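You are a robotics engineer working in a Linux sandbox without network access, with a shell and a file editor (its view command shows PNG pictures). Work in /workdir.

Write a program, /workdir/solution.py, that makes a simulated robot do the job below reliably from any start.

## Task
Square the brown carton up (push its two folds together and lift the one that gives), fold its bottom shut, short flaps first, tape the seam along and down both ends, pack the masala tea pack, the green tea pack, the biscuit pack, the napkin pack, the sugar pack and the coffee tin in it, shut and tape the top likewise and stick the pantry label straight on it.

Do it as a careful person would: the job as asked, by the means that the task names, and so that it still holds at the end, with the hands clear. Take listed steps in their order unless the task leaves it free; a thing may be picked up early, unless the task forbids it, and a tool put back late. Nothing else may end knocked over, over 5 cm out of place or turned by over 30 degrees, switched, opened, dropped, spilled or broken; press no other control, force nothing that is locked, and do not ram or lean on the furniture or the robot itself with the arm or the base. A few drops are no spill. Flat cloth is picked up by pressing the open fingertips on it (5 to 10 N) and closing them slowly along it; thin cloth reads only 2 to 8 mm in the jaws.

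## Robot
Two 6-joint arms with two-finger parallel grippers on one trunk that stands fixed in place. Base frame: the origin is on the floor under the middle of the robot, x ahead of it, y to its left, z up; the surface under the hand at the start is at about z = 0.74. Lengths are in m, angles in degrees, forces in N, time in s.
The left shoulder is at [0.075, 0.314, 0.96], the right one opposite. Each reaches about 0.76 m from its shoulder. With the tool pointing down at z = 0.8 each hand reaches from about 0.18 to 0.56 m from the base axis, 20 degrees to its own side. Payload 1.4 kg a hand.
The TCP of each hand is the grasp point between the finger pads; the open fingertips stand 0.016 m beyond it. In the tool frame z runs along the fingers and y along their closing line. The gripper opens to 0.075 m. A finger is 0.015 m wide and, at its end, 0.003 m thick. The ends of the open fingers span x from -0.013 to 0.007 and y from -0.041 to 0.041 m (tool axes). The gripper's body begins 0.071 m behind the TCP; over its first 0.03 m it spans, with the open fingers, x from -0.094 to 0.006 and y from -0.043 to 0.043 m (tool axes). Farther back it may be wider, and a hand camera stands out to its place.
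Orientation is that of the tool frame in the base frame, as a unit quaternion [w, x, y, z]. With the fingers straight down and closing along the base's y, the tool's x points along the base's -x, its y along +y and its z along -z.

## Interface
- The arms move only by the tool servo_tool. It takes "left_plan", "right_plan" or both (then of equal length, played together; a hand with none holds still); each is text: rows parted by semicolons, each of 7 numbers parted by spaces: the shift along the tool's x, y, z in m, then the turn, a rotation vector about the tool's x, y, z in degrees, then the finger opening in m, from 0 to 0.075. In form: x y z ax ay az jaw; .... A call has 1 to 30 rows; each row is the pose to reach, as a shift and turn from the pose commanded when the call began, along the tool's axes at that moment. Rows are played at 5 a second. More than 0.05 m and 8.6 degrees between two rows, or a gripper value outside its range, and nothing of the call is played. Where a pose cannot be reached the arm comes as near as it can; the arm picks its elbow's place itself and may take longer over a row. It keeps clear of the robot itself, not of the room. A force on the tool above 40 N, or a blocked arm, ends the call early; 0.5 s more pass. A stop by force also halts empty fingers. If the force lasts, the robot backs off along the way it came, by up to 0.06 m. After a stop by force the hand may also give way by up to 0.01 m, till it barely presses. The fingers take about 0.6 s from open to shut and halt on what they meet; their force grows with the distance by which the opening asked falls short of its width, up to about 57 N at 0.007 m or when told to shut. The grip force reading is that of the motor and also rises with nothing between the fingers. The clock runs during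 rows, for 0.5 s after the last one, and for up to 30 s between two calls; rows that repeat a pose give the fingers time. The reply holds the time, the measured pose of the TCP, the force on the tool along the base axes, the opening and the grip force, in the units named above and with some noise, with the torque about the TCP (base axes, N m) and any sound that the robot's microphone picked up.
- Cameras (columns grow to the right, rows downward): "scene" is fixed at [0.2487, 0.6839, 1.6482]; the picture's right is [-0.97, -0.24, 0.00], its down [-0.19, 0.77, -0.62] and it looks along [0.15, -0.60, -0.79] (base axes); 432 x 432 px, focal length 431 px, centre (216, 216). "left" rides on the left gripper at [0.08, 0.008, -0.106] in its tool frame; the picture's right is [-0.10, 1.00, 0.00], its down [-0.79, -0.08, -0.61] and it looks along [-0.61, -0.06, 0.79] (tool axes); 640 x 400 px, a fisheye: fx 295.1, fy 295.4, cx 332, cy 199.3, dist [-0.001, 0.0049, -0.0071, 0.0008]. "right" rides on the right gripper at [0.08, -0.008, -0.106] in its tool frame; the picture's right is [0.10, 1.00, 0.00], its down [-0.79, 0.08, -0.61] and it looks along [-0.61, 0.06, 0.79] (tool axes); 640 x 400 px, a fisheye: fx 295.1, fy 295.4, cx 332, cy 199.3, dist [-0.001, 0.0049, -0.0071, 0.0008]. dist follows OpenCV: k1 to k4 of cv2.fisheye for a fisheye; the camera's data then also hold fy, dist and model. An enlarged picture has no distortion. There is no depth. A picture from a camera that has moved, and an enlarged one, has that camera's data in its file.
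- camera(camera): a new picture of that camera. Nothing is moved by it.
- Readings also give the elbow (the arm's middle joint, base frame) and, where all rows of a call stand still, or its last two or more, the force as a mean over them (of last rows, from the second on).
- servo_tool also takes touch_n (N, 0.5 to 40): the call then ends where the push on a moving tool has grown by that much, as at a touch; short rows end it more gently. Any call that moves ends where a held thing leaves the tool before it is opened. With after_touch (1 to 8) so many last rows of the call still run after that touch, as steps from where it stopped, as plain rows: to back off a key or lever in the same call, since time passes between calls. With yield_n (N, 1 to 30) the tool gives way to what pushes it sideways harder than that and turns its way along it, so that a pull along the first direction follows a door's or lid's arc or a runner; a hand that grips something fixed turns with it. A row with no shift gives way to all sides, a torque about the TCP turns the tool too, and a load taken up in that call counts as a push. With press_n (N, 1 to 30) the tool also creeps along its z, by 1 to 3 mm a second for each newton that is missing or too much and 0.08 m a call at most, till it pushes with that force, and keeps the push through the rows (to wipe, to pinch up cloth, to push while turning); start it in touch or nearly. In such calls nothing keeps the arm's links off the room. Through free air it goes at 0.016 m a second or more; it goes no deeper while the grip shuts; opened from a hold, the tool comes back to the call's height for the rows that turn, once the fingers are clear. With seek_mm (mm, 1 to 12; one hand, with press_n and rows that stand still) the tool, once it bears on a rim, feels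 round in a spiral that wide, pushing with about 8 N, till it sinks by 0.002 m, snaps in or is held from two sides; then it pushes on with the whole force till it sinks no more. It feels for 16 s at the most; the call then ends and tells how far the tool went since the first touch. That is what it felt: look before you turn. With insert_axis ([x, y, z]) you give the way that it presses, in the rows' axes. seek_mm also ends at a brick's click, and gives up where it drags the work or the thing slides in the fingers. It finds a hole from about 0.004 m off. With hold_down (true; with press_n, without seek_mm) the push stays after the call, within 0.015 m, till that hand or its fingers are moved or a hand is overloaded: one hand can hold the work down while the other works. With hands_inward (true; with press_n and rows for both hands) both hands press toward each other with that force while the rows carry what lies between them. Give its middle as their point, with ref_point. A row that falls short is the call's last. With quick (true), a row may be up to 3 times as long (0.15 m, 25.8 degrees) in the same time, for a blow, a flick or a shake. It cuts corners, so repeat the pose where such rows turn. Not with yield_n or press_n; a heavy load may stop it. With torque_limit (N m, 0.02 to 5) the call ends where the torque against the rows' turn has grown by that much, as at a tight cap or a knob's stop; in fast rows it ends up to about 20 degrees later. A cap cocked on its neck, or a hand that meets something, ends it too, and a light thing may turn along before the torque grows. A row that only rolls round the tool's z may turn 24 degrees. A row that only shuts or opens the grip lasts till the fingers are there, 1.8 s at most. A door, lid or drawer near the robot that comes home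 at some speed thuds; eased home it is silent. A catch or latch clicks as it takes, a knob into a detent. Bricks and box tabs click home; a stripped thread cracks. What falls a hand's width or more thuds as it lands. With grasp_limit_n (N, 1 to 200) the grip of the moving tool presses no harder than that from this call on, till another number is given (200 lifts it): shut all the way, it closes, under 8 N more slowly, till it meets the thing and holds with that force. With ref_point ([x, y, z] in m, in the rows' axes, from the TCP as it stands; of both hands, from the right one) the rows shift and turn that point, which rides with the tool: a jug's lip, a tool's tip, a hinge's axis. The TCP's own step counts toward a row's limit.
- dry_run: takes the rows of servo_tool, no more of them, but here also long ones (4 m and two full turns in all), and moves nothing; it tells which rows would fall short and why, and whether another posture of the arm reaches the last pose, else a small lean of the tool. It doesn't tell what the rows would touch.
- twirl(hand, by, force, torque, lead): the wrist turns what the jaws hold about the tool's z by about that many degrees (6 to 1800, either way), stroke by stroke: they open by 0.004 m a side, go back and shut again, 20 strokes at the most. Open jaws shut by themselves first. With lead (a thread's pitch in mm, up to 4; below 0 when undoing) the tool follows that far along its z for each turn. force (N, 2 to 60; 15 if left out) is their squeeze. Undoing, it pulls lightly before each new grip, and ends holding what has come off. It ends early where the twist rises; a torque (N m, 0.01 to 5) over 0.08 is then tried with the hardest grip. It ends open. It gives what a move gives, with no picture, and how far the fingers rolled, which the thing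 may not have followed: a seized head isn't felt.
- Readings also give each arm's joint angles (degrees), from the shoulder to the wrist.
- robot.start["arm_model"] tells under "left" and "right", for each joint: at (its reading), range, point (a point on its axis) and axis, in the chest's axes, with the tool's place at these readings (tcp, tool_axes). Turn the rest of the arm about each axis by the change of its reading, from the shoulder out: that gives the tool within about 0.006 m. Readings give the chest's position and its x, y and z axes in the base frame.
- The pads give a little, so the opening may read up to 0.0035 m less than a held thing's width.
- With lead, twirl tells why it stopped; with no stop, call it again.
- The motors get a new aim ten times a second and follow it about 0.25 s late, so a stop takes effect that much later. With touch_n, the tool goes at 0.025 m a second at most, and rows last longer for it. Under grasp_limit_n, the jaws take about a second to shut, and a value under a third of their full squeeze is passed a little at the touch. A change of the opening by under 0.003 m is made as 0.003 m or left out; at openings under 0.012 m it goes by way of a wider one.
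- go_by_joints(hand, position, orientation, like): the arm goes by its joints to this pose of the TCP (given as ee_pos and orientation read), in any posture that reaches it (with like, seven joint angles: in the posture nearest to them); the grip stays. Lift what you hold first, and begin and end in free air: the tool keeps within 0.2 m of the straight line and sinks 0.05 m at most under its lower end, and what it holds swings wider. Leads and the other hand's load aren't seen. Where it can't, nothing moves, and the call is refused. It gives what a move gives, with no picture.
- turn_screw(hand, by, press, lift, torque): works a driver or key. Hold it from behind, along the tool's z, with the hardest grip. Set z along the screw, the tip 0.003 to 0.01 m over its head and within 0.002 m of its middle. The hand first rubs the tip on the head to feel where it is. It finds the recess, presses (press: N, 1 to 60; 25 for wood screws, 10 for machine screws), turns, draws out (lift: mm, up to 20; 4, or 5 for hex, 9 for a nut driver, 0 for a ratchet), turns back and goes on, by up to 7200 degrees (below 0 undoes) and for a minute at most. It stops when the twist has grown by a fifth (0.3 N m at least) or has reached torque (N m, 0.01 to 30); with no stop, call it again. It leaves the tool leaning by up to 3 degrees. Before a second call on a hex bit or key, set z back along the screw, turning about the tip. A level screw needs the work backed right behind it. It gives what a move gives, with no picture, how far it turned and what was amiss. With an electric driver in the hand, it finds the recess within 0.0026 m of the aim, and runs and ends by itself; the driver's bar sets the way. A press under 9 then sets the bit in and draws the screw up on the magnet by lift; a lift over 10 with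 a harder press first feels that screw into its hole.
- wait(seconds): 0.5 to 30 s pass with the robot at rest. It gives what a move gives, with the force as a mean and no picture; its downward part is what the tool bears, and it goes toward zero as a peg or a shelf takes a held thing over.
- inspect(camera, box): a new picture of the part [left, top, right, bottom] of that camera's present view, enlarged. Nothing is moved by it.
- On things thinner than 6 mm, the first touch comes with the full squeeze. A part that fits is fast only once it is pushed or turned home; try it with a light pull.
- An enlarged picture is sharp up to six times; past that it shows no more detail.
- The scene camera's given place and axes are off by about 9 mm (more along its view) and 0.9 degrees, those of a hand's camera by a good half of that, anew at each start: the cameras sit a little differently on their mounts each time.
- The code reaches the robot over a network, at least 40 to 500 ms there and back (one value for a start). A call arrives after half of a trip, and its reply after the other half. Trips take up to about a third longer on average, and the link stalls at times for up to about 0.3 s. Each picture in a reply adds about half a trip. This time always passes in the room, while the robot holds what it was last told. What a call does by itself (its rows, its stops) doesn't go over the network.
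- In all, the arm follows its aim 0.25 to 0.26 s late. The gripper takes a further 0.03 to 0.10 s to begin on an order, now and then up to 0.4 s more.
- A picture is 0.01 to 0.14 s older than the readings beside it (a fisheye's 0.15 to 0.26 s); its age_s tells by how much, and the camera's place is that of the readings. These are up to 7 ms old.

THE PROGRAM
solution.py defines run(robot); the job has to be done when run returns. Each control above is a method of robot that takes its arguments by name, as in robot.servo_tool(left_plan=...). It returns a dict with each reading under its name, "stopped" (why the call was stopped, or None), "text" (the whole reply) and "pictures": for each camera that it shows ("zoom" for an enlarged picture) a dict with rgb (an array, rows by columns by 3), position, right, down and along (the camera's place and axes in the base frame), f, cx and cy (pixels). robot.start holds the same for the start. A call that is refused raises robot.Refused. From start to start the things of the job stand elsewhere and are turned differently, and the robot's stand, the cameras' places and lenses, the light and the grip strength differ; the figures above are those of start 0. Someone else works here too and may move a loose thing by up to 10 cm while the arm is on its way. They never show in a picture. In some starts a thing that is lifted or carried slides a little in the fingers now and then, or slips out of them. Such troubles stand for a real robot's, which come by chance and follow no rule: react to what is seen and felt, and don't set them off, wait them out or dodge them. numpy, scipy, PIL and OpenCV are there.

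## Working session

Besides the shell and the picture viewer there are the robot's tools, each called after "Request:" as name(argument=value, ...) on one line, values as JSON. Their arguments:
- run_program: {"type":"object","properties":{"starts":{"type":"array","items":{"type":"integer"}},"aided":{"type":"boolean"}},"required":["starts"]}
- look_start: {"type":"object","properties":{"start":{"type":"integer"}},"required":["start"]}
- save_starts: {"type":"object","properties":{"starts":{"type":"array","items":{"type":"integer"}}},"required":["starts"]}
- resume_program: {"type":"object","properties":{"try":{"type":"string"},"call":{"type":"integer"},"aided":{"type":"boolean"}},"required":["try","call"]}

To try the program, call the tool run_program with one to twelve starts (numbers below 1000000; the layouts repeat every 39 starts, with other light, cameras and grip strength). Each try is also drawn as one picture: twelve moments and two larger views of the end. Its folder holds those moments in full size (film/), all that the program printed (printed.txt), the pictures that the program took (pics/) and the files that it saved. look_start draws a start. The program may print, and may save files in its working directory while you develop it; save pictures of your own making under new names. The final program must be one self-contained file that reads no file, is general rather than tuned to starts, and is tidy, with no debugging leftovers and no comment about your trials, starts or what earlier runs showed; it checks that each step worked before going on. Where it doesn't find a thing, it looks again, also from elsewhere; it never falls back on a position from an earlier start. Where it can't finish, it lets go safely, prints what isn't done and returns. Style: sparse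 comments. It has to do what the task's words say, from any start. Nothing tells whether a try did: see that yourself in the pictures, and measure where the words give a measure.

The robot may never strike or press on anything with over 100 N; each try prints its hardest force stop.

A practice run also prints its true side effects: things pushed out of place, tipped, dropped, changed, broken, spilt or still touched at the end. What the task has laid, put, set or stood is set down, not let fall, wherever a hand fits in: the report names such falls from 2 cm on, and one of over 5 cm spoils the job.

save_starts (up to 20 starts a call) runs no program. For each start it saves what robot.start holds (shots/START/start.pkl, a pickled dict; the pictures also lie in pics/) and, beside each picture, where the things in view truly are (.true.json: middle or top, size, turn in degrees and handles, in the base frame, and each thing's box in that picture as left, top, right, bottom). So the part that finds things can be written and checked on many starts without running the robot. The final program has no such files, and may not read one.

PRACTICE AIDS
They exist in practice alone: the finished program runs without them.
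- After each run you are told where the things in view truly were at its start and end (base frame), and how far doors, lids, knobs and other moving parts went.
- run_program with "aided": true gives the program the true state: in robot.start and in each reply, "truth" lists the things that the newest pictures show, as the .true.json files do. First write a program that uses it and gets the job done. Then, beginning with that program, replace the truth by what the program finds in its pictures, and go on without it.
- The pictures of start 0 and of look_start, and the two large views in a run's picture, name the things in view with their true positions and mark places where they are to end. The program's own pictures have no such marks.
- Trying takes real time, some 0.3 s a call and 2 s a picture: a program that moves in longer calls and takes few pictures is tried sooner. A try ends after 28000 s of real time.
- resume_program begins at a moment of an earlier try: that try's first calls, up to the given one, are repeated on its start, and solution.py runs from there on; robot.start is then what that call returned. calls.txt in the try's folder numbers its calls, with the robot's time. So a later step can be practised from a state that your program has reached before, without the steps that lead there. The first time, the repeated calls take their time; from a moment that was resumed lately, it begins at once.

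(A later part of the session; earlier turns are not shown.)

```bash
cd /workdir; cat src/f_scene.py; cat exp/dev2.py
```

```text
def find_placard(points):
    """A box round the leaning board at the back, from the points seen on it."""
    points = points[(points[:, 2] > 0.79) & (points[:, 2] < 1.02) & (points[:, 0] > 0.5) & (points[:, 0] < 1.0) & (np.abs(points[:, 1] - 0.05) < 0.42)]
    if len(points) < 20:
        return []
    terms = np.c_[np.ones(len(points)), points[:, 1:] - (0, TABLE)]
    plane = least_squares(lambda c: (terms @ c - points[:, 0]) / 0.003, (np.median(points[:, 0]) - 0.06, 0, 0.4), loss='cauchy').x
    on = points[np.abs(terms @ plane - points[:, 0]) < 0.008]
    y = np.percentile(on[:, 1], (2, 98)).mean()
    foot = Pose([plane[0] + plane[1] * y, y, TABLE], frame(vec(plane[2], 0, 1), y=vec(plane[1], 1, 0)))
    return [box_of(foot, block((0, -0.225, 0), (0.1, 0.225, 0.3)))]


class Scene:
    """Where the things on the table are."""

    def __init__(self, rig, views, points):
        sight = Sight(rig, views)
        self.fixed, self.goods, self.carton = find_placard(points), {}, None
        self.sheet, self.gun, self.gun_home, self.label, self.sight = None, None, None, None, sight
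        self.sheet = self.sure('carton', find_sheet(sight))
        self.gun = self.sure('tape gun', find_gun(sight, self.boxes()))
        self.label = self.sure('label', find_label(sight))
        self.fixed.append(box_of(self.label, FEEDER))
        for name in GOODS:
            self.goods[name] = self.sure(name, find_good(sight, name, self.boxes()))
        corners = np.vstack([pose @ (CORNERS * half) for pose, half in self.boxes()[len(self.fixed):]])
        self.low, self.high = corners[:, :2].min(0), corners[:, :2].max(0)
        bare = sight.plan(TABLE, lambda p: p.table)[30:90].mean(0) > 0.5
        self.high[1] = max(y for y, ok in zip(TABLETOP[0, :, 1], bare) if y < self.high[1] + (0.16 if ok else 0.0))
        self.low[0] = max(self.low[0], 0.19)

    @staticmethod
    def sure(name, found):
        if found[1] < 0.5:
            raise Failed(f'the {name} was not found')
        return found[0]

    def boxes(self, *but):
        boxes = list(self.fixed) + [(pose, GOODS[name][1] / 2) for name, pose in self.goods.items() if name not in but]
        if self.sheet is not None and 'carton' not in but:
            boxes.append(box_of(self.sheet, SHEET[0]))
        if self.carton is not None and 'carton' not in but:
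            boxes += self.carton.boxes()
        if self.gun is not None and 'gun' not in but:
            boxes += [box_of(self.gun, part) for part in GUN + [GUN_HEAD]]
        if self.label is not None and 'label' not in but:
            boxes.append(box_of(self.label, LABEL))
        return boxes

    def on_sheet(self, point, margin=0.0):
        return self.sheet is not None and gap(np.r_[point[:2], TABLE, 0][None], [(box_of(self.sheet, SHEET[0])[0], vec(0.1355, 0.2115, 1))]) < -margin

    def inland(self, points):
        """How far points lie within the part of the table that is known to bear things."""
        return np.minimum(points[..., :2] - self.low, self.high - points[..., :2]).min(-1)


def heading(arm, point):
    return math.degrees(math.atan2(point[1] - arm.base[1], point[0] - arm.base[0]))


def rest(rig, scene, *hands):
    for hand in hands or HANDS:
        if np.linalg.norm(rig.cmd[hand].p - sided(hand, *SURVEY[-1]).p) > 0.01:
            rig.travel(hand, sided(hand, *SURVEY[-1]), scene.boxes(), jaw=OPEN if rig.load[hand] is None else None)


def meet(rig, scene, goals, jaw=0.0):
    """Both hands go to their poses, the first after the second has made way."""
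    first, second = goals
    arm = rig.arm[first]
    if gap_between(arm.balls(arm.solve(goals[first])[0], rig.shape(first, OPEN)), rig.balls[second]) < 0.03:
        rest(rig, scene, second)
    for hand, goal in goals.items():
        rig.travel(hand, goal, scene.boxes(), jaw=jaw)


def vantage(rig, hand, points, boxes, normal=None):
    """A free pose from which the hand's camera has these points in view, and faces their normal if one is given."""
    arm, mount, lens, s = rig.arm[hand], rig.mount[hand], rig.lens[hand], 1 if hand == 'left' else -1
    here, options = arm.solve(rig.cmd[hand])[0], []
    for swerve, tilt, roll, far in itertools.product((0, -15, 15, -30, -45), (25, 40, 55, 70), range(-60, 61, 30), (0.3, 0.36, 0.42, 0.48)):
        aim = leaned(heading(arm, points.mean(0)) + s * swerve, tilt, s * roll)
        pose = Pose(points.mean(0) - far * aim[:, 2] - aim @ rot(Y, 22) @ mount.p, aim @ rot(Y, 22))
        q, reach = arm.solve(pose)
        if reach > 8:
            seen = lens.sample(lens.pose @ (pose @ mount).inv() @ points[None], lens.free.astype(np.float32)).mean()
            seen += 0 if normal is None else min(-aim[:, 2] @ normal, 0.7)
            options.append((seen - 0.5 * far - abs(swerve) / 300 - np.abs(q - here).max() / 1500, q, pose))
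    options.sort(key=lambda o: -o[0])
    return next((pose for _, q, pose in options if rig.room(hand, q, boxes, rig.shape(hand, OPEN)) > 0.03), sided(hand, *SURVEY[1]))


def overview(rig, scene, parts, hands=HANDS):
    """Each hand takes a picture of these shapes from its own side."""
    points = np.vstack(parts)
    for hand in hands:
        rig.travel(hand, vantage(rig, hand, points, scene.boxes()), scene.boxes(), jaw=OPEN)
    return Sight(rig, [rig.look(hand) for hand in hands])


def see_carton(rig, scene, *others, **free):
    """Finds the carton about where it should be, or else in one of these other states."""
    for wider in (False, True):
        scene.sight = look_round(rig, scene) if wider else overview(rig, scene, scene.carton.outline())
        carton, quality = max((find_carton(scene.sight, guess, **free) for guess in (scene.carton, *others)), key=lambda f: f[1])
        if quality > 0.7:
            scene.carton = carton
            return carton
    raise Failed('the carton does not stand as it should')


def see_sheet(rig, scene):
    pose, quality = find_sheet(overview(rig, scene, [scene.sheet @ SHEET[0]]), scene.sheet)
    if quality < 0.7:
        pose, quality = find_sheet(look_round(rig, scene))
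    if quality < 0.7:
        raise Failed('the flat carton was lost')
    scene.sheet = pose
    return pose


def look_round(rig, scene, postures=(1, 2, 4, 6), hands=HANDS):
    """New pictures of the whole table."""
    views = []
    rest(rig, scene)
    for hand in hands:
        for pose in (sided(hand, *SURVEY[k]) for k in postures):
            if rig.clearance(hand, pose, scene.boxes(), OPEN) > 0.02:
                rig.travel(hand, pose, scene.boxes(), jaw=OPEN)
                views.append(rig.look(hand))
    return Sight(rig, views)


def reaching(rig, hand, point, tilts=(0, 10, 20, 30, 40, 50), roll=0):
    """The most upright pose with the TCP at this point that is well within reach."""
    poses = [Pose(point, leaned(heading(rig.arm[hand], point), tilt, roll)) for tilt in tilts]
    return next((p for p in poses if rig.arm[hand].margin(p, p.shifted(0.06 * Z)) > 8), None)


def feel_table(rig, scene):
    """Each hand touches the bare table at three places far apart."""
    touches, views, boxes = [], [], scene.boxes()
    for hand in HANDS:
        spots = [reaching(rig, hand, p + (TABLE + 0.016) * Z, (0, 10, 20)) for p in TABLETOP[::4, ::4][outside(boxes, 0.032)[::4, ::4]]
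                 if scene.inland(p) > 0.015 and p[0] > 0.24]
        spots = [p for p in spots if p and rig.room(hand, rig.arm[hand].solve(p.shifted(0.03 * Z))[0], boxes, hand_shape(0.0)) > 0.022][::2]
        if len(spots) < 3:
            continue
        for spot in max(itertools.combinations(spots[::1 + len(spots) // 40], 3), key=lambda c: abs(cross(c[1].p - c[0].p, c[2].p - c[0].p)[2])):
            rig.travel(hand, spot.shifted(0.05 * Z), boxes, jaw=0.0)
            views.append(rig.look(hand))
            rig.move(**{hand: spot.shifted(0.016 * Z)}, speed=0.08)
            if rig.touch(hand, -Z, 0.045):
                touches.append((hand, rig.reading(hand)))
            rig.move(**{hand: spot.shifted(0.06 * Z)})
        rest(rig, scene, hand)
    return touches, views


def take_stock(rig):
    """Checks the arms against what they see and feel, and finds the things."""
    for last in (False, True):
        views = survey(rig)
        points = calibrate(rig, views)
        rig.grey = {h: table_colour([v for v in views if v.hand == h]) for h in HANDS}
        rig.lens = {v.hand: v for v in views}
        try:
            touches, more = feel_table(rig, Scene(rig, views, points))
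            return Scene(rig, views, calibrate(rig, views + more, touches))
        except Failed:
            if last:
                raise


# ---- dev layer 2: logging robot, state snapshots
import time
def freeze(v):
    if isinstance(v,dict): return {k:freeze(x) for k,x in v.items()}
    if isinstance(v,(list,tuple)): return type(v)(freeze(x) for x in v)
    if type(v).__name__ in globals() and isinstance(globals()[type(v).__name__],type) and hasattr(v,'__dict__'):
        return {'__c':type(v).__name__,**{k:freeze(x) for k,x in v.__dict__.items() if k not in('robot','rig') and not callable(x)}}
    return v
def thaw(v):
        d={k:thaw(x) for k,x in v.items() if k!='__c'}
        if '__c' not in v: return d
        o=object.__new__(globals()[v['__c']]); o.__dict__.update(d); return o
    if isinstance(v,(list,tuple)): return type(v)(thaw(x) for x in v)
    return v
class Spy:
    def __init__(s,robot): s.r=robot; s.start=robot.start; s.T=dict(truth(robot.start)); s.now=dict(s.T); s.n=0; s.t0=time.time()
    def __getattr__(s,k):
        f=getattr(s.r,k)
        if k=='Refused' or not callable(f): return f
        def call(**a):
            r=f(**a); s.n+=1; s.now=truth(r); s.T.update(s.now); return r
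        return call
def mark(g,tag,*state):
    """snapshot for resuming: resume at the printed call"""
    g.wait(0.5) if hasattr(g,'wait') else setattr(g,'last',g.robot.wait(seconds=0.5))
    pickle.dump((g.last['clock'],g.robot.n,freeze((g,)+state)),open(f'mark_{tag}.pkl','wb'))
    print(f'[{tag} call {g.robot.n} t={g.last["clock"]:.0f} real {time.time()-g.robot.t0:.0f}]')
def restore(robot,run,tag):
    c,n,st=pickle.load(open(f'/workdir/runs/{run}/mark_{tag}.pkl','rb')); st=thaw(st); g=st[0]
    g.__dict__.setdefault('weight',dict.fromkeys(HANDS)); g.heard=''
    old={h:g.reading(h) for h in HANDS}; g.robot=Spy(robot); g.robot.n=n; g.last=robot.start
    d=max(np.linalg.norm(g.reading(h).p-old[h].p) for h in HANDS)
    if d>0.002: print('RESUME MISMATCH',d)
    return st
def keepviews(g,tag,views):
    pickle.dump((freeze(views),dict(g.robot.T),g.grey,dict(g.robot.now)),open(f'views_{tag}.pkl','wb'))
def off(P,Q,per=360): return f"{np.round((P.p-Q.p)[:2]*1000).astype(int).tolist()} {wrap(yaw_of(P)-yaw_of(Q),per):.1f}"
def true_sheet(T):
    P=carton_pose({n:t for n,t in T.items()})[0]; return Pose([*P.p[:2],TABLE],rot(Z,yaw_of(P)))
def scene_errors(S,T):
    t=T['pantry label']; o=['label '+off(S.label,Pose(t['centre'],rot(Z,t['yaw']+90)),180),'gun '+off(S.gun,gun_truth(T))]
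    if S.sheet is not None: o.append('sheet '+off(S.sheet,true_sheet(T),180))
    o+=[n[:3]+' '+off(P,Pose(T[n]['centre'],rot(Z,T[n]['yaw'])),180 if 'tin' not in n else .01) for n,P in S.goods.items()]
    print(' | '.join(o))
Rig=_Rig
def rp(g,tag):
    print(' ',tag,*[f"{h[0]} F{np.round(g.force(h)).astype(int).tolist()} w{g.width(h)}" for h in HANDS if np.linalg.norm(g.force(h))>2.5 or g.jaw[h]==0],cstate(g.robot.now),(g.ended or '')[:50])
def true_good(g,n):
    t=g.robot.T[n]; return Pose(t['centre'],rot(Z,t['yaw']))
def traced(name,say):
    f=globals()[name]
    def w(*a,**k):
        r=f(*a,**k); s=say(r,*a,**k)
        if s: print(f't{a[0].last["clock"]:.0f} c{a[0].robot.n} {name}',s,(a[0].ended or '')[:60])
        return r
    globals()[name]=w
def carton_err(g,C):
    try: M,th=carton_mid(g.robot.now)
    except Exception: return 'unseen'
    y=M.R[:,1]; z=M.R[:,0]*np.sign(M.R[:,0]@C.pose.R[:,2]); y=y*np.sign(y@C.pose.R[:,1]); e=M.R@vec(0,-cosd(th),sind(th)); x=cross(y,z); e*=np.sign(e@x)
    return f"at {np.round(C.middle(),3).tolist()} yaw {C.yaw():.1f} err {np.round(1000*(C.middle()-M.p)).astype(int).tolist()} {wrap(C.yaw()-math.degrees(math.atan2(-y[0],y[1])),180):.1f} skew {C.skew:.1f}/{math.degrees(math.asin(e@y)):.1f} {[round(v) for v in C.flaps.values()]} {flaps(g.robot.now)}"
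LOOKS=[]
_find_carton=find_carton
def find_carton(sight,guess,**k):
    r=_find_carton(sight,guess,**k); LOOKS.append(r[1])
    pickle.dump(freeze((sight.views,sight.grey,guess,k,r,SPY[0].now)),open(f'carton_{SPY[0].n:04d}.pkl','wb')); return r
SPY=[]
_si=Spy.__init__
def _init(s,robot): _si(s,robot); SPY[:]=[s]
Spy.__init__=_init
per=lambda n: .01 if n==TIN else 180
traced('see_good',lambda r,g,S,n,h: f"{n[:3]} {r} err {off(S.goods[n],true_good(g,n),per(n))}")
traced('pick',lambda r,g,S,n,h,way: f"{n[:3]} {h} {way} {r is not None} w {g.width(h)} inhand {np.round(1000*(g.pose(h).inv()@true_good(g,n).p)).astype(int).tolist()} believed {r and np.round(1000*r.inv().p).astype(int).tolist()}")
traced('put',lambda r,g,S,n,h,grip,goal: f"{n[:3]} {r} {np.round(goal.p,3).tolist()} err {off(goal,true_good(g,n),per(n))}")
traced('drag',lambda r,g,S,n,h,R,goal: f"{n[:3]} {h} err {off(goal,true_good(g,n),per(n))}")
traced('see_sheet',lambda r,g,S: f"{np.round(r.p[:2],3).tolist()} {yaw_of(r):.0f} err {off(r,true_sheet(g.robot.now))}")
traced('see_carton',lambda r,g,S,*a,**k: f"q{max(LOOKS[-1-len(a):]):.2f} "+carton_err(g,r))
def _und(r,g,S): scene_errors(S,g.robot.T); return str(r)
traced('undisturbed',_und)
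def grip_truth(g):
    return gun_full(g,g.robot.T).inv()@g.pose('right')
def gs(g,S,tag,grip,file='log.txt'):
    s=''
    if 'red tape gun' in g.robot.now:
        G=gun_full(g,g.robot.now); P=G.inv()@g.pose('right')
        s=f"a{math.degrees(math.atan2(P.R[0,2],-P.R[2,2])):.0f} tcp{np.round(1000*P.p).astype(int).tolist()}"
        try:
            O=Pose(carton_mid(g.robot.T)[0].p+HIGH/2*Z,S.carton.pose.R); s+=f" true{np.round(1000*(O.inv()@(G@ROLLER))).astype(int).tolist()} C{np.round(1000*O.p).astype(int).tolist()}"
        except Exception: pass
    with open(file,'a') as f: builtins.print(' ',tag,s,'F',np.round(g.force('right')).astype(int).tolist(),' '.join(str(v) for k,v in g.last.items() if 'sound' in k or 'heard' in k),(g.ended or '')[:90],file=f)
traced('grasp_gun',lambda r,g,S,grip: f"{r} w {g.width('right')} gun {np.round(S.gun.p,3).tolist()} {yaw_of(S.gun):.0f} err {off(S.gun,gun_truth(g.robot.T))}")
import traceback,builtins
_play=Rig.play
def _logged(g,rows,**k):
    r=_play(g,rows,**k)
    with open('trace.txt','a') as f: builtins.print(g.robot.n,f"t{g.last['clock']:.0f}",'>'.join([s.name for s in traceback.extract_stack()[-6:-2] if s.name not in('w','<lambda>')][-2:]),*[f"{h[0]}{np.round(1000*g.pose(h).p).astype(int).tolist()}F{np.round(g.force(h)).astype(int).tolist()}w{1000*g.width(h):.0f}".replace(' ','') for h in rows],cstate(g.robot.now),file=f)
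    if r: print(f'STOP c{g.robot.n}',[f.name for f in traceback.extract_stack()[-5:-2]],r.replace('approached as far as the arm can','')[:170],[g.joints(h).round().astype(int).tolist() for h in rows])
    return r
Rig.play=_logged
def print(*a,**k):
    with open('log.txt','a') as f: builtins.print(*a,**k,file=f)
def resumed(robot):
    s=robot.start; best=None
    for f in sorted(glob.glob(f'/workdir/runs/*_start{start_no()}/marks.txt'),reverse=True):
        for line in open(f):
            tag,call,clock,*p=line.split()
            d=abs(float(clock)-s['clock'])*.002+np.abs(np.array(p,float)-(s['left_ee_pos']+s['right_ee_pos'])).max()
            if best is None or d<best[0]-2e-4: best=(d,f.split('/')[-2],tag)
    print('resume',best); return best[2],restore(robot,*best[1:])
_mark=mark
def mark(g,tag,*state):
    _mark(g,tag,*state)
    with open('marks.txt','a') as f: builtins.print(tag,g.robot.n,g.last['clock'],*g.last['left_ee_pos'],*g.last['right_ee_pos'],file=f)
_calibrate=calibrate
def calibrate(g,views,touches=()):
    if touches and SPY: pickle.dump(freeze((g,views,touches,g.robot.T)),open('stock.pkl','wb'))
    return _calibrate(g,views,touches)
def drive(robot,steps,stop=None):
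    """steps: list of (tag, function(rig, scene))"""
    tag='stock'
    try:
        if robot.start.get('clock'): tag,(g,S)=resumed(robot)
        else:
            g=Rig(Spy(robot)); S=take_stock(g); scene_errors(S,g.robot.T); mark(g,'stock',S)
        tags=['stock']+[t for t,_ in steps]
        for tag,f in steps[tags.index(tag):]:
            f(g,S); mark(g,tag,S)
            if tag==stop: break
        builtins.print('ok',tag)
    except Exception as e:
        print([(f.name,f.line[:60]) for f in traceback.extract_tb(e.__traceback__)[-3:]],repr(e)); builtins.print('FAILED',tag,repr(e)[:150])
def good_in(g,S,n):
    t=g.robot.now.get(n)
    if not t: return 'unseen'
    try: M=carton_mid(g.robot.T)[0]; p=S.carton.pose.R.T@(np.array(t['centre'])-M.p)
    except Exception: return 'nocarton'
    return f"in{np.round(1000*p[:2]).astype(int).tolist()} h{1000*(t['centre'][2]-GOODS[n][1][2]/2-TABLE-FLOOR):.0f} yaw{wrap(t['yaw']+90-S.carton.yaw(),180):.0f} tilt{t.get('tilt','')}"
traced('stow',lambda r,g,S,n,grip: f"{n[:3]} {r} "+' | '.join(f'{m[:3]} {good_in(g,S,m)}' for m in list(SLOTS)[:list(SLOTS).index(n)+1]))
def ls(g,tag,pic=None):
    t=g.robot.now.get('pantry label')
    print(' ',tag,t and (t['centre'],t['yaw'],t['tilt'],t['size'],t['foot_top_z'],'inhand',np.round(1000*(g.pose('right').inv()@t['centre'])).astype(int).tolist()),*[f"{h[0]} F{np.round(g.force(h)).astype(int).tolist()} w{g.width(h)}" for h in HANDS],[v for k,v in g.last.items() if 'sound' in k or 'heard' in k],(g.ended or '')[:60])
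    if pic is not None:
        v=View(g.robot.start['pictures']['scene']) if 'scene' in g.robot.start.get('pictures',{}) else View(g.robot.camera(camera='scene')['pictures']['scene'])
        c=v.project(pic[None])[0]; r=42; g.robot.inspect(camera='scene',box=[int(c[0]-r),int(c[1]-r),int(c[0]+r),int(c[1]+r)])
```

```bash
cd /workdir; cat src/e_carton.py src/j_flaps.py; sed -n 1,225p src/d_vision.py | grep -n "GOODS\b" | head -5; grep -n -A9 "^GOODS" src/d_vision.py
```

```text
LONG, WIDE, HIGH, FLAP, CARD = 0.2535, 0.1735, 0.101, 0.085, 0.0035
SIDES = ('near', 'far', 'left', 'right')
LYING = rot(Y, -90)


class Carton:
    """Its frame is at the middle of the rim that is up or faces the robot: z out of that end, y along the long walls."""

    def __init__(self, pose, skew=0.0, flaps=None, shut=False):
        self.pose, self.skew, self.shut = pose, skew, shut
        self.flaps = dict.fromkeys(SIDES, 0.0) | (flaps or {})
        self.depth = HIGH + (0.002 if shut else FLAP)

    def at(self, pose):
        return Carton(pose, self.skew, self.flaps, self.shut)

    def moved(self, dx, dy, turn):
        return self.at(Pose(self.pose.p + (dx, dy, 0), rot(Z, turn) @ self.pose.R))

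    def skewed(self, skew):
        """The carton leaning by this much; a wall that lies on the table stays in place."""
        shift = WIDE / 2 * self.pose.R[2, 0] * vec(cosd(skew) - cosd(self.skew), sind(skew) - sind(self.skew), 0)
        return Carton(self.pose @ Pose(shift), skew, self.flaps, self.shut)

    def renamed(self):
        """The same carton, with its sides named anew after it was turned half round."""
        flaps = {side: self.flaps[SIDES[k ^ 1]] for k, side in enumerate(SIDES)}
        return Carton(self.pose @ Pose(0 * Z, rot(Z, 180)), self.skew, flaps, self.shut)

    def lying(self):
        return self.pose.R[2, 2] < 0.5

    def middle(self):
        return self.pose @ (-HIGH / 2 * Z)

    def yaw(self):
        return math.degrees(math.atan2(-self.pose.R[0, 1], self.pose.R[1, 1]))

    def hinge(self, side):
        """The middle of a wall's rim, the outward direction and half the wall's length."""
        x, y, z = self.pose.R.T
        across = cosd(self.skew) * x + sind(self.skew) * y
        s = 1 if side in ('far', 'left') else -1
        if side in ('near', 'far'):
            return self.pose.p + s * WIDE / 2 * across, s * x, LONG / 2
        return self.pose.p + s * LONG / 2 * y, s * cross(z, across), WIDE / 2

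    def boxes(self, but=None):
        boxes, z = [], self.pose.R[:, 2]
        for side in SIDES:
            middle, out, half = self.hinge(side)
            boxes.append((Pose(middle - self.depth / 2 * z, frame(z, x=out)), vec(0.002, half, self.depth / 2)))
            up = cosd(self.flaps[side]) * z - sind(self.flaps[side]) * out
            if side != but:
                boxes.append((Pose(middle + FLAP / 2 * up, frame(up, y=cross(z, out))), vec(0.002, half, FLAP / 2)))
        return boxes

    def outline(self):
        """The convex parts that make up what is seen of it."""
        parts, rim, z = [], [], self.pose.R[:, 2]
        for side in SIDES:
            middle, out, half = self.hinge(side)
            ends = middle + CARD / 2 * out + np.outer((1, -1), cross(z, out)) * half
            parts.append(np.vstack([ends, ends + FLAP * (cosd(self.flaps[side]) * z - sind(self.flaps[side]) * out)]))
            rim += [ends, ends - self.depth * z]
        return parts + [np.vstack(rim)]


def find_carton(sight, guess, skews=None, flaps=()):
    """Fits the carton's outline, and with it its skew (from any of these) and the angles of these flaps."""
    def carton(x):
        c = guess.skewed(x[3]).moved(*x[:3])
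        c.flaps.update(zip(flaps, x[4:]))
        return c

    def evidence(p):
        card = p.like('card', 'orange') if guess.flaps['near'] > 80 or guess.shut else p.like('card')
        return 2 * card - 1 + p.dark * (1 - card)

    patches = sight.patches(guess.middle(), 0.25, 288, 6)
    rest = vec(*[guess.flaps[side] for side in flaps])
    shifts = ((0, 0), (0.04, 0), (-0.04, 0), (0, 0.04), (0, -0.04))
    fit = Fit(patches, evidence, lambda x: carton(x).outline(),
              [(*d, turn, skew, *rest) for d in shifts for turn in (0, -12, 12) for skew in skews or [guess.skew]],
              [0.01, 0.01, 4, 4 * bool(skews)] + [10] * len(flaps), lambda x: 1e-7 * np.sum((x[4:] - rest) ** 2))
    return carton(fit.x), fit.quality


CREASED, SHUT, OVER_GOODS, DOUBLED = 48, 94, 122, 145


def ramp_of(R, out):
    """Slope of the shut fingers' underside, from the tip inward, and the point on it that meets a flap's edge."""
    p = FINGERS @ R.T
    depth = p @ (cosd(30) * Z + sind(30) * out)
    tip, back = p[depth[:6].argmin()], p[18 + depth[18:24].argmin()]
    inward, up = (tip - back) @ out, back[2] - tip[2]
    if math.hypot(inward, up) < 0.027:
        return 90.0, None
    return math.degrees(math.atan2(up, inward)) % 360, tip + (back - tip) * 0.02 / math.hypot(inward, up)


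def on_flap(hinge, out, R, a):
    """The hand's pose and its point of touch with the flap folded by a: first on its edge, then on its face."""
    up, face = cosd(a) * Z - sind(a) * out, sind(a) * Z + cosd(a) * out
    slope, point = ramp_of(R, out)
    if a < 90 - slope:
        touch = hinge + FLAP * up
        return Pose(touch - point, R), touch
    touch = hinge + 0.062 * up + CARD / 2 * face
    return against(touch, face, R), touch


def plan_crease(rig, scene, hand, side, others):
    """The place on the hinge and the hand's axes for pressing a flap over by its edge."""
    middle, out, half = scene.carton.hinge(side)
    along, boxes, arm = cross(Z, out), scene.boxes('carton') + scene.carton.boxes(but=side), rig.arm[hand]
    options = []
    for R in LEANS:
        slope = ramp_of(R, out)[0]
        if 25 < slope < 58 and arm.margin(on_flap(middle + 0.03 * Z, out, R, 0)[0]) > 6:
            give = arm.give(on_flap(middle, out, R, 0)[0], cosd(slope) * Z + sind(slope) * out)
            for shift in (0, -0.03, 0.03):
                hinge = middle + shift * along
                score = min(ease(rig, hand, on_flap(hinge, out, R, a)[0], boxes, others) for a in (0, CREASED))
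                options.append((score - abs(slope - 42) / 2 - 100 * abs(shift) - 15000 * half * give, hinge, R))
    if not options:
        raise Failed(f'the {side} flap is out of reach')
    return max(options, key=lambda o: o[0])


def plan_stop(rig, scene, hand, side, aim, others):
    """A pose in which the hand backs this wall, as nearly opposite the aim as may be."""
    middle, out, half = scene.carton.hinge(side)
    along, boxes = cross(Z, out), scene.boxes()
    wanted = (aim - middle) @ along
    options = []
    for shift in np.clip(wanted + vec(0, -0.03, 0.03, -0.06, 0.06), 0.025 - half, half - 0.025):
        point = middle + shift * along - 0.022 * Z + CARD / 2 * out
        for R in LEANS[LEANS[:, :, 2] @ out < 0.1][::2]:
            pose = against(point, out, R)
            options.append((ease(rig, hand, pose, boxes, others) - 150 * abs(shift - wanted) - 3 * R[2, 2], pose, point))
    return max(options, key=lambda o: o[0])


def crease_flap(rig, scene, side, hand, backed=True):
    """One hand breaks the flap's crease by pressing on its edge. If the other backs the opposite wall, both let go at the end."""
    other, carton = HANDS[hand == 'left'], scene.carton
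    score, hinge, R = plan_crease(rig, scene, hand, side, [] if backed else [rig.balls[other]])
    _, out, half = carton.hinge(side)
    slope = ramp_of(R, out)[0]

    def at(a, moment=0.0, lift=0.0):
        pose, touch = on_flap(hinge + lift * Z, out, R, a)
        lean = slope - np.interp(a, (15, CREASED), (3, 15))
        force = 2 * half * moment / (FLAP * sind(lean + a)) * (cosd(lean) * Z + sind(lean) * out)
        return rig.arm[hand].braced(pose, [(touch, force)]), force @ out

    def backing(push=0.0, away=0.0):
        return {other: rig.arm[other].braced(stop.shifted(-away * out), [(point, -max(push - 2.0, 0) * out)])} if backed else {}

    print('fold', side, round(score), Pose(hinge, R), round(slope))
    if backed:
        pusher = [rig.arm[hand].balls(rig.arm[hand].solve(at(a)[0])[0], hand_shape(0.0)) for a in (0, CREASED)]
        s2, stop, point = plan_stop(rig, scene, other, SIDES[SIDES.index(side) ^ 1], hinge, pusher); print('stop', round(s2), stop)
        meet(rig, scene, backing(away=0.02) | {hand: at(0, lift=0.03)[0]})
    else:
        rig.travel(hand, at(0, lift=0.03)[0], scene.boxes(), jaw=0.0)
    rig.move(**{hand: at(0)[0]}, **backing(), speed=0.06)
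    for a, moment in ((0, 1.0), (12, 2.8), (30, 2.8), (CREASED, 2.2), (CREASED, 3.2), (CREASED, 4.2), (CREASED, 5.2)):
        pose, push = at(a, moment)
        rig.move(**{hand: pose}, **backing(push), speed=0.06)
        behind = (rig.pose(hand).p - at(CREASED)[0].p) @ (cosd(slope) * Z + sind(slope) * out)
        if a == CREASED or not backed: rp(rig,f'{side} {moment} {behind:.3f}')
        if rig.ended or a == CREASED and behind < 0.006:
            break
    if backed:
        rig.move(**{hand: [at(30)[0], at(10, lift=0.035)[0]], other: [stop, stop.shifted(-0.02 * out)]}, speed=0.08)
    carton.flaps[side] = CREASED / 2


def leaning(carton, hand, tilt, lean):
    """Fingers closing across the carton, the hand tilted to its own side and leaning toward the robot."""
    s = 1 if hand == 'left' else -1
    return carton.pose.R @ rot(Y, -lean) @ rot(X, -s * tilt) @ frame(-Z, x=s * Y)


def pressing(rig, carton, hand, side, a, moment=0.0, lift=0.0, shift=0.0, lean=12):
    """The command with which a hand holds a flap at this angle against this moment for each metre of its crease."""
    middle, out, half = carton.hinge(side)
    short = side in ('left', 'right')
    middle = middle + carton.pose.R @ vec(shift, 0 if short else 0.045 if hand == 'left' else -0.045, 0)
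    up, face = cosd(a) * Z - sind(a) * out, sind(a) * Z + cosd(a) * out
    touch = middle + 0.064 * up + CARD / 2 * face + lift * Z
    pose = against(touch, face, leaning(carton, hand, 30 if short else 42, lean))
    return rig.arm[hand].braced(pose, [(touch, 2 * half * moment / 0.064 * face)])


def press_flaps(rig, scene, jobs, first=None):
    """The hands press creased flaps down, each (side, angle), and keep them there till the folds have set."""
    carton, moment = scene.carton, dict.fromkeys(jobs, 1.7)

    def both(*steps, speed=0.06):
        rig.move(**{h: [pressing(rig, carton, h, side, min(a, end - back), *more) for a, back, *more in steps]
                    for h, (side, end) in jobs.items()}, speed=speed)

    def behind(hand, a):
        side = jobs[hand][0]
        return (rig.pose(hand).p - pressing(rig, carton, hand, side, a).p) @ (sind(a) * Z + cosd(a) * carton.hinge(side)[1])

    if first is None:
        first = max(min(carton.flaps[side] for side, _ in jobs.values()) - 24, 0)
        meet(rig, scene, {h: pressing(rig, carton, h, side, first, 0, 0.01) for h, (side, _) in jobs.items()})
        both((max(first, 25), 0, 0.3), (max(first, 42), 0, 1.2))
    for a in (54, 66, 78):
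        for _ in range(4 * (a > first)):
            rig.move(**{h: pressing(rig, carton, h, side, a, moment[h]) for h, (side, _) in jobs.items()}, speed=0.06); rp(rig,f'press {a} {[(round(moment[h],1),round(1000*behind(h,a))) for h in jobs]}')
            slow = [h for h in jobs if behind(h, a) > 0.006 and moment[h] < 3.5]
            moment.update({h: moment[h] + 0.5 for h in slow})
            if not slow:
                break
    both((90, 0, 1.8), (115, 0, 1.6), (160, 0, 1.6))
    rig.wait(25)
    rp(rig,f'held {jobs} lag {[round(1000*behind(h,j[1])) for h,j in jobs.items()]}')
    both((160, 25), (160, 50), (45, 0, 0, 0.01), (30, 0, 0, 0.04), speed=0.08); rp(rig,'rest')
    carton.flaps.update({side: 0.6 * end for side, end in jobs.values()})


def fold_pair(rig, scene, jobs):
    """Creases two opposite flaps and presses them till they keep half of their fold or more."""
    sides = [side for side, _ in jobs.values()]
    for more in (0, 3, 6):
        for hand in sorted(jobs, key=lambda hand: jobs[hand][0] != 'far'):
            for _ in range(3):
                if scene.carton.flaps[jobs[hand][0]] < 16:
                    crease_flap(rig, scene, jobs[hand][0], hand)
                    see_carton(rig, scene, flaps=sides)
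            if scene.carton.flaps[jobs[hand][0]] < 16:
                raise Failed(f'the {jobs[hand][0]} flap could not be creased')
        press_flaps(rig, scene, {hand: (side, end + more) for hand, (side, end) in jobs.items()})
        scene.carton.skew = 0.0
        see_carton(rig, scene, flaps=sides)
        if all(scene.carton.flaps[side] > 0.72 * end - 22.5 for side, end in jobs.values()):
            return bring(rig, scene, scene.bench, near=0.03, askew=8)
    raise Failed('the flaps do not stay folded')


def fold_far_over(rig, scene):
    """The goods keep the right flap from being folded far enough to stay flat, so a hand holds it till the far flap lies on it."""
    carton = scene.carton

    def pin(a, moment=0.0, lift=0.0):
        return pressing(rig, carton, 'right', 'right', a, moment, lift, -0.03, 0)

    meet(rig, scene, {'right': pin(60, 0, 0.01), 'left': sided('left', *SURVEY[-1])})
    rig.move(right=[pin(80, 0.3), pin(102, 1.0)], speed=0.06); rp(rig,'pinned')
    crease_flap(rig, scene, 'far', 'left', backed=False)
    press_flaps(rig, scene, {'left': ('far', SHUT)}, CREASED)
    rig.move(right=[pin(80), pin(60, 0, 0.01)], speed=0.06); rp(rig,'unpinned')
    carton.flaps['right'] = 85
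    see_carton(rig, scene, flaps=('near', 'far'))
    bring(rig, scene, scene.bench, near=0.03, askew=8)


def fold_bottom(rig, scene):
    fold_pair(rig, scene, {'left': ('left', DOUBLED), 'right': ('right', DOUBLED)})
    fold_pair(rig, scene, {'left': ('near', SHUT), 'right': ('far', SHUT)})


def fold_top(rig, scene):
    bring(rig, scene, scene.bench, near=0.03, askew=8)
    fold_pair(rig, scene, {'left': ('left', DOUBLED), 'right': ('right', OVER_GOODS)})
    for _ in range(3):
        if scene.carton.flaps['far'] < 40:
            fold_far_over(rig, scene)
    fold_pair(rig, scene, {'left': ('near', SHUT), 'right': ('far', SHUT)})
169:GOODS = {'masala tea pack': ('red', vec(0.085, 0.046, 0.040)), 'green tea pack': ('green', vec(0.085, 0.046, 0.040)),
182:    colour, size = GOODS[name]
169:GOODS = {'masala tea pack': ('red', vec(0.085, 0.046, 0.040)), 'green tea pack': ('green', vec(0.085, 0.046, 0.040)),
170-         'biscuit pack': ('orange', vec(0.090, 0.040, 0.030)), TIN: ('yellow', vec(0.050, 0.050, 0.041)),
171-         'sugar pack': ('blue', vec(0.062, 0.042, 0.034)), 'napkin pack': ('blue', vec(0.088, 0.050, 0.026))}
172-GUN_HEIGHT, LABEL_HEIGHT = TABLE + 0.029, 0.815
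173-GUN = [drum(0.053, -0.024, 0.024), block((-0.19, -0.039, -0.015), (-0.062, -0.015, 0.015))]
174-GUN_HEAD = block((0.04, -0.072, -0.027), (0.118, 0, 0.027))
175-SHEET_TOP = 0.011
176-SHEET = [block((-0.1355, -0.2965, 0), (0.1355, 0.1265, SHEET_TOP))]
177-LABEL, FEEDER = block((-0.057, -0.038, 0), (0.057, 0.038, 0)), block((-0.034, -0.059, -0.075), (0.086, 0.059, 0))
178-
```

```bash
cd /workdir; cat tools/lib.py | head -60; cat tools/ed.py; cat tools/log.sh; ls exp | tr '\n' ' '; cat exp/full.py; cat runs/095_start{4,5,7,10,12,18,25,30}/marks.txt | grep -E "upright|packed" | cut -d' ' -f1-3 | tr '\n' ';'
```

```text
import glob,json,sys,pickle,os
from PIL import Image
src=''.join(open(f).read() for f in sorted(glob.glob('/workdir/src/*.py')))+open('/workdir/exp/dev.py').read()+open('/workdir/exp/dev2.py').read()
exec(compile(src,'lib','exec'))
def load(png):
    d=json.load(open(png[:-4]+'.json')); d['rgb']=np.array(Image.open(png).convert('RGB')); return View(d)
def save(a,f='/tmp/m.png'): Image.fromarray(np.asarray(a,np.uint8)).save(f)
def lastrun(): return sorted(glob.glob('/workdir/runs/*'))[-1]
def truths(s):
    T={}
    for c in ['scene','right','left']:
        for t in json.load(open(f'/workdir/shots/{s}/pics/000_{c}.true.json'))['things']: T[t['name']]=t
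    return T
def start(s): return pickle.load(open(f'/workdir/shots/{s}/start.pkl','rb'))
S0=start(0)
ARM={h:Arm(S0['arm_model'][h],np.array(S0['chest position'])) for h in HANDS}
ITEMS=['masala tea pack','green tea pack','biscuit pack','napkin pack','sugar pack','coffee tin']
def carton0(s):
    T=truths(s)
    if 'brown carton' in T: c=T['brown carton']; return Pose([*c['centre'][:2],TABLE],rot(Z,c['yaw']+90))
    for n,off in (('left wall',(0,.04)),('back wall',(0,-.17))):
        t=T.get('brown carton '+n)
        if t:
            R=rot(Z,math.degrees(math.atan2(-t['axis'][1],-t['axis'][0]))); return Pose(vec(*t['centre'][:2],TABLE)-R@vec(*off,0),R)
def surveyed(run):
    """offline rig, calibrated views, seen points, truth"""
    S,pics,T=pickle.load(open(f'/workdir/runs/{run}/survey.pkl','rb'))
    class Rb: start=S
    g=_Rig(Rb); views=[]
    for h,p,jaw in pics[:14]:
        v=View(p); v.hand,v.jaw,v.read=h,jaw,v.pose@g.given[h].inv(); views.append(g.place(v))
    f=f'/workdir/runs/{run}/calib.pkl'
    if os.path.exists(f):
        z,m,pts=pickle.load(open(f,'rb'))
        for h in HANDS: g.arm[h].zero=z[h]; g.mount[h]=Pose(*m[h])
        for v in views: g.place(v)
    else:
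        pts=calibrate(g,views); pickle.dump(({h:g.arm[h].zero for h in HANDS},{h:(g.mount[h].p,g.mount[h].R) for h in HANDS},pts),open(f,'wb'))
    return g,views,pts,T
def boxlines(im,v,P,half,col=(255,0,255),k=1):
    c=np.array(list(itertools.product((-1,1),repeat=3)))*half
    for i,j in itertools.combinations(range(8),2):
        if (c[i]!=c[j]).sum()==1: cv2.polylines(im,[np.round((v.project(P@np.linspace(c[i],c[j],8))+.5)*k*8-4).astype(np.int32)],False,col,1,cv2.LINE_AA,3)
def grid(ims,cols):
    ims=list(ims)+[0*ims[0]]*(-len(ims)%cols); return np.vstack([np.hstack(ims[k:k+cols]) for k in range(0,len(ims),cols)])
import builtins; print=builtins.print
np.set_printoptions(suppress=True,linewidth=200,precision=3)
BaseRig=_Rig
def stocked(run):
    """offline rig, calibrated views, points, truth from either kind of survey"""
    f=f'/workdir/runs/{run}/stocked.pkl'
    if os.path.exists(f): return thaw(pickle.load(open(f,'rb')))
    if os.path.exists(f'/workdir/runs/{run}/stock.pkl'):
        g,views,touches,T=thaw(pickle.load(open(f'/workdir/runs/{run}/stock.pkl','rb'))); pts=calibrate(g,views,touches)
    else:
        g,views,pts,T=surveyed(run); g.grey={h:table_colour([v for v in views if v.hand==h]) for h in HANDS}
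    pickle.dump(freeze((g,views,pts,T)),open(f,'wb')); return g,views,pts,T
def sub(f,a,b):
    f='/workdir/'+f; s=open(f).read(); assert s.count(a)==1,(f,a,s.count(a)); open(f,'w').write(s.replace(a,b))
def between(f,a,b,new):
    f='/workdir/'+f; s=open(f).read(); i=s.index(a); j=s.index(b,i+1) if b else len(s); open(f,'w').write(s[:i]+new+s[j:])
#!/bin/bash
# log.sh [run] [pattern] : logs of the last (or given) run
r=${1:-$(ls /workdir/runs | tail -1 | cut -c1-3)}
for d in /workdir/runs/${r}*; do echo "== $(basename $d)"; grep -E "${2:-.}" $d/log.txt | tail -${3:-60} | cut -c1-${4:-210}; done
dev.py dev2.py dev_old.py e1.py e10.py e11.py e12.py e13.py e14.py e15.py e16.py e17.py e18.py e19.py e2.py e20.py e21.py e22.py e23.py e24.py e25.py e26.py e27.py e28.py e29.py e3.py e30.py e31.py e32.py e33.py e34.py e35.py e36.py e37.py e38.py e39.py e4.py e40.py e41.py e42.py e43.py e44.py e45.py e46.py e5.py e6.py e7.py e8.py e9.py full.py steps.py def stands(g,S): set_on_end(g,S,S.bench)
def finish(g,S):
    rest(g,S); g.robot.camera(camera='scene')
STAGES=[('room',make_room),('square',square_up),('stands',stands),('flaps',fold_bottom),('strip1',tape_end),('half',half_turn),('strip2',tape_end),('upright',turn_upright),('packed',pack),('top',fold_top),('strip3',tape_end),('half2',half_turn),('strip4',tape_end),('gun',return_gun),('label',stick_label),('end',finish)]
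def run(robot):
    drive(robot,STAGES)
upright 584 1275.2;packed 768 1688.2;upright 472 1122.5;packed 641 1515.3;upright 471 1003.6;upright 490 1086.0;packed 643 1411.9;upright 564 1228.1;packed 713 1555.7;upright 601 1219.7;packed 762 1542.2;
```

```bash
cd /workdir; cat src/i_turn.py
```

```text
LEANS = np.array([rot(Z, az) @ rot(Y, -tilt) @ frame(-Z, x=-X) @ rot(Z, roll)
                  for az in range(-90, 91, 15) for tilt in range(10, 71, 10) for roll in range(-150, 151, 15)])


def ease(rig, hand, pose, boxes, others=(), shape=hand_shape(0.0)):
    """0 for a pose well within reach and clear of everything, less for a tight one."""
    q, reach = rig.arm[hand].solve(pose)
    if reach < 4:
        return -99
    balls = rig.arm[hand].balls(q, shape)
    room = min([gap(balls[18:], boxes + FRAME)] + [gap_between(balls, b) for b in others])
    return min(reach - 15, 0) + 1000 * min(room - 0.018, 0)


def plan_tips(rig, hand, side, path, spot, axis, swings):
    """The hand's pose along a path of the carton, with its shut fingertips on a spot of a wall.
    They grip only with their outer edge, so the closing line lies in the plane of the tool's tilt."""
    def at(R, swing, t, away=0.0):
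        c = path(t)
        middle, out, _ = c.hinge(side)
        point = middle + c.pose.R @ spot + (CARD / 2 + away) * out
        return against(point, out, rot(axis, np.interp(t, (0, 0.5, 1), swing)) @ R), point, out

    out = path(0.5).hinge(side)[1]
    boxes = {t: path(t).boxes() for t in (0, 0.5, 1)}
    best = (-25, None, None)
    for (k, swing), off, phase, s in itertools.product(enumerate(swings), (50, 57, 44), range(-100, 101, 10), (1, -1)):
        R = frame(-cosd(off) * out - sind(off) * rot(out, phase) @ Z, y=s * out)
        score = -abs(off - 50) / 3 - 4 * k - abs(phase) / 100
        for t in boxes:
            if score > best[0]:
                score += ease(rig, hand, at(R, swing, t)[0], boxes[t])
        best = max(best, (score, R, swing), key=lambda b: b[0])
    if best[1] is None:
        raise Failed('the carton is out of reach')
    if best[0]<-3: print('tips',hand,round(best[0]),best[2],Pose(0*Z,best[1]))
    return functools.partial(at, *best[1:])


def squeeze_along(rig, scene, path, spot, axis, swings, force):
    """Both hands squeeze the carton between their fingertips and take it along a path.
    They turn about the axis by the first of the swings (angles at start, middle and end) that they can."""
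    sides = sorted(SIDES, key=lambda side: -path(0.5).hinge(side)[1][1])[::3]
    tips = {hand: plan_tips(rig, hand, side, path, spot, axis, swings) for hand, side in zip(HANDS, sides)}

    def at(hand, t, away=0.0, push=0.0):
        pose, point, out = tips[hand](t, away)
        return rig.arm[hand].braced(pose, [(point, push * out)])

    meet(rig, scene, {h: at(h, 0, 0.025) for h in HANDS})
    rig.move(**{h: [at(h, 0), at(h, 0, 0, force)] for h in HANDS}, speed=0.05)
    steps = np.linspace(0, 1, 3 + round(angle(path(0).pose.R, path(1).pose.R) / 10))[1:]
    rig.move(**{h: [at(h, t, 0, force) for t in steps] for h in HANDS}, speed=0.06, spin=25)
    rig.move(**{h: [at(h, 1), at(h, 1, 0.03)] for h in HANDS}, speed=0.06)
    scene.carton = path(1)


def shove(rig, scene, dx, dy, turn):
    carton = scene.carton

    def path(t):
        c = carton.moved(0, 0, t * turn)
        return c.moved(*(carton.middle() - c.middle())[:2] + t * vec(dx, dy), 0)

    squeeze_along(rig, scene, path, -HIGH / 2 * Z, Z, [vec(-turn, 0, turn) * share for share in (0.5, 0.4, 0.3)], 4)


def tip_over(rig, scene):
    """Rolls the carton over its far edge, with the fingertips on its end walls as an axle."""
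    carton, spot = scene.carton, vec(-0.035, 0, -0.044)
    ahead, axis, _ = carton.pose.R.T
    edge = vec(WIDE / 2, 0, -carton.depth)

    def reach(a):
        return (rot(Y, a) @ (spot - edge))[0]

    def path(t):
        a = 90 * t
        slid = reach(a) - reach(0) - (reach(np.clip(a, 22, 72)) - reach(22))
        return carton.at(Pose(carton.pose @ edge - slid * ahead, rot(axis, a) @ carton.pose.R) @ Pose(-edge))

    squeeze_along(rig, scene, path, spot, axis, [(-lead, 0, 0) for lead in (48, 40, 30)], 7)
    scene.carton = Carton(Pose(scene.carton.pose @ (-HIGH * Z), rot(Z, carton.yaw()) @ LYING), shut=True)


def bring(rig, scene, goal, near=0.015, askew=5, **free):
    """Slides the carton till its middle and its yaw are those of the goal; half turns go clockwise."""
    for _ in range(9):
        yaw = scene.carton.yaw()
        miss, turn = (goal.p - scene.carton.middle())[:2], wrap(yaw_of(goal) - yaw + 60) - 60
        if np.linalg.norm(miss) < near and abs(turn) < askew:
            return
        way = math.copysign(1, turn)
        lag = 3 * (abs(turn) > 3)
        shove(rig, scene, *miss, way * (lag + min(abs(turn), 57 - (way * yaw + 12) % 45)))
        see_carton(rig, scene, **free)
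    raise Failed('the carton could not be brought into place')


def stand_up(rig, scene, goal):
    """Pinches the upper flap of the lying carton, swings that end up and sets the carton down."""
    carton = scene.carton
    crease = Pose(carton.hinge('far')[0], rot(Z, carton.yaw()))
    foot = crease @ vec(carton.depth, 0, -WIDE)

    def raised(a, lift=0.0):
        R = crease.R @ rot(Y, a)
        return Pose(foot - R @ vec(carton.depth, 0, -WIDE) + lift * Z, R)

    def carried(a, end, lift):
        p = raised(a, lift).p
        p[:2] = raised(15).p[:2] + (end - raised(15).p[:2]) * max((a - 15) / 75, 0) ** 1.5
        return Pose(p, raised(a).R)

    def pinch(K, pitch, way, jaw=0.0, back=0.0):
        R = K.R @ rot(Y, pitch)
        grip = K @ (-FLAP * X) + (0.03 - back) * R[:, 0] + max(jaw / 2 - 0.008, 0) * R[:, 2]
        return Pose(grip, frame(R @ rot(Z, way[0]) @ X, y=way[1] * R[:, 2]))

    def path(way, end):
        swing = [pinch(carried(a, end, 0.012), max(30 - a, 0) / 2, way) for a in (25, 40, 55, 70, 82, 90)]
        return [pinch(crease, 30, way, 0.06, 0.05), pinch(crease, 30, way, 0.06), pinch(raised(15), 15, way)] + swing + [pinch(carried(90, end, -0.004), 0, way)]

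    options = []
    for hand, swerve, flip, short in itertools.product(HANDS, (-40, -30, -20, 20, 30, 40), (1, -1), (0, 0.02, 0.04)):
        end = goal.p[:2] + (WIDE / 2 - short) * crease.R[:2, 0]
        poses = path((swerve, flip), end)
        reach = rig.arm[hand].margin(*poses)
        if reach > 4:
            room = min(rig.clearance(hand, p, scene.boxes('carton'), 0.06) for p in poses[:3])
            options.append((min(reach, 12) + 1000 * min(room, 0.018) - 200 * short - abs(swerve) / 10, hand, poses, end))
    if not options:
        raise Failed('the flap to lift the carton by is out of reach')
    _, hand, poses, end = max(options, key=lambda o: o[0])
    rest(rig, scene, HANDS[hand == 'left'])
    rig.travel(hand, poses[0], scene.boxes(), jaw=0.06)
    rig.move(**{hand: poses[1]}, speed=0.06)
    rig.move(**{hand: [(poses[2], 0.012), 0.0, 0.0, 0.0, 0.0]}, speed=0.06, grasp_limit_n=25); rp(rig,'pinched')
    held = 0.0008 < rig.width(hand) < 0.007
    if held:
        rig.move(**{hand: poses[3:-1]}, speed=0.08, spin=25); rp(rig,'hang')
        rig.move(**{hand: poses[-1]}, speed=0.04); rp(rig,'down')
        scene.carton = carton.at(Pose([*goal.p[:2], TABLE + carton.depth], crease.R)).moved(*end - WIDE / 2 * crease.R[:2, 0] - goal.p[:2], 0)
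    else:
        rig.move(**{hand: (poses[1], 0.06)}, speed=0.06)
    away = rig.cmd[hand] @ Pose(-0.055 * Z)
    rig.move(**{hand: [0.035, 0.035, 0.035, away]}, speed=0.08)


def set_on_end(rig, scene, goal):
    for _ in range(4):
        lying = scene.carton
        stand_up(rig, scene, goal)
        if not see_carton(rig, scene, lying, skews=None if lying.shut else (0,)).lying():
            return
    raise Failed('the carton could not be stood up')


def turn_upright(rig, scene):
    for _ in range(3):
        bring(rig, scene, scene.bench, near=0.025, askew=8)
        standing = scene.carton
        tip_over(rig, scene)
        if see_carton(rig, scene, standing).lying():
            return set_on_end(rig, scene, scene.stowage)
    raise Failed('the carton could not be turned over')
```

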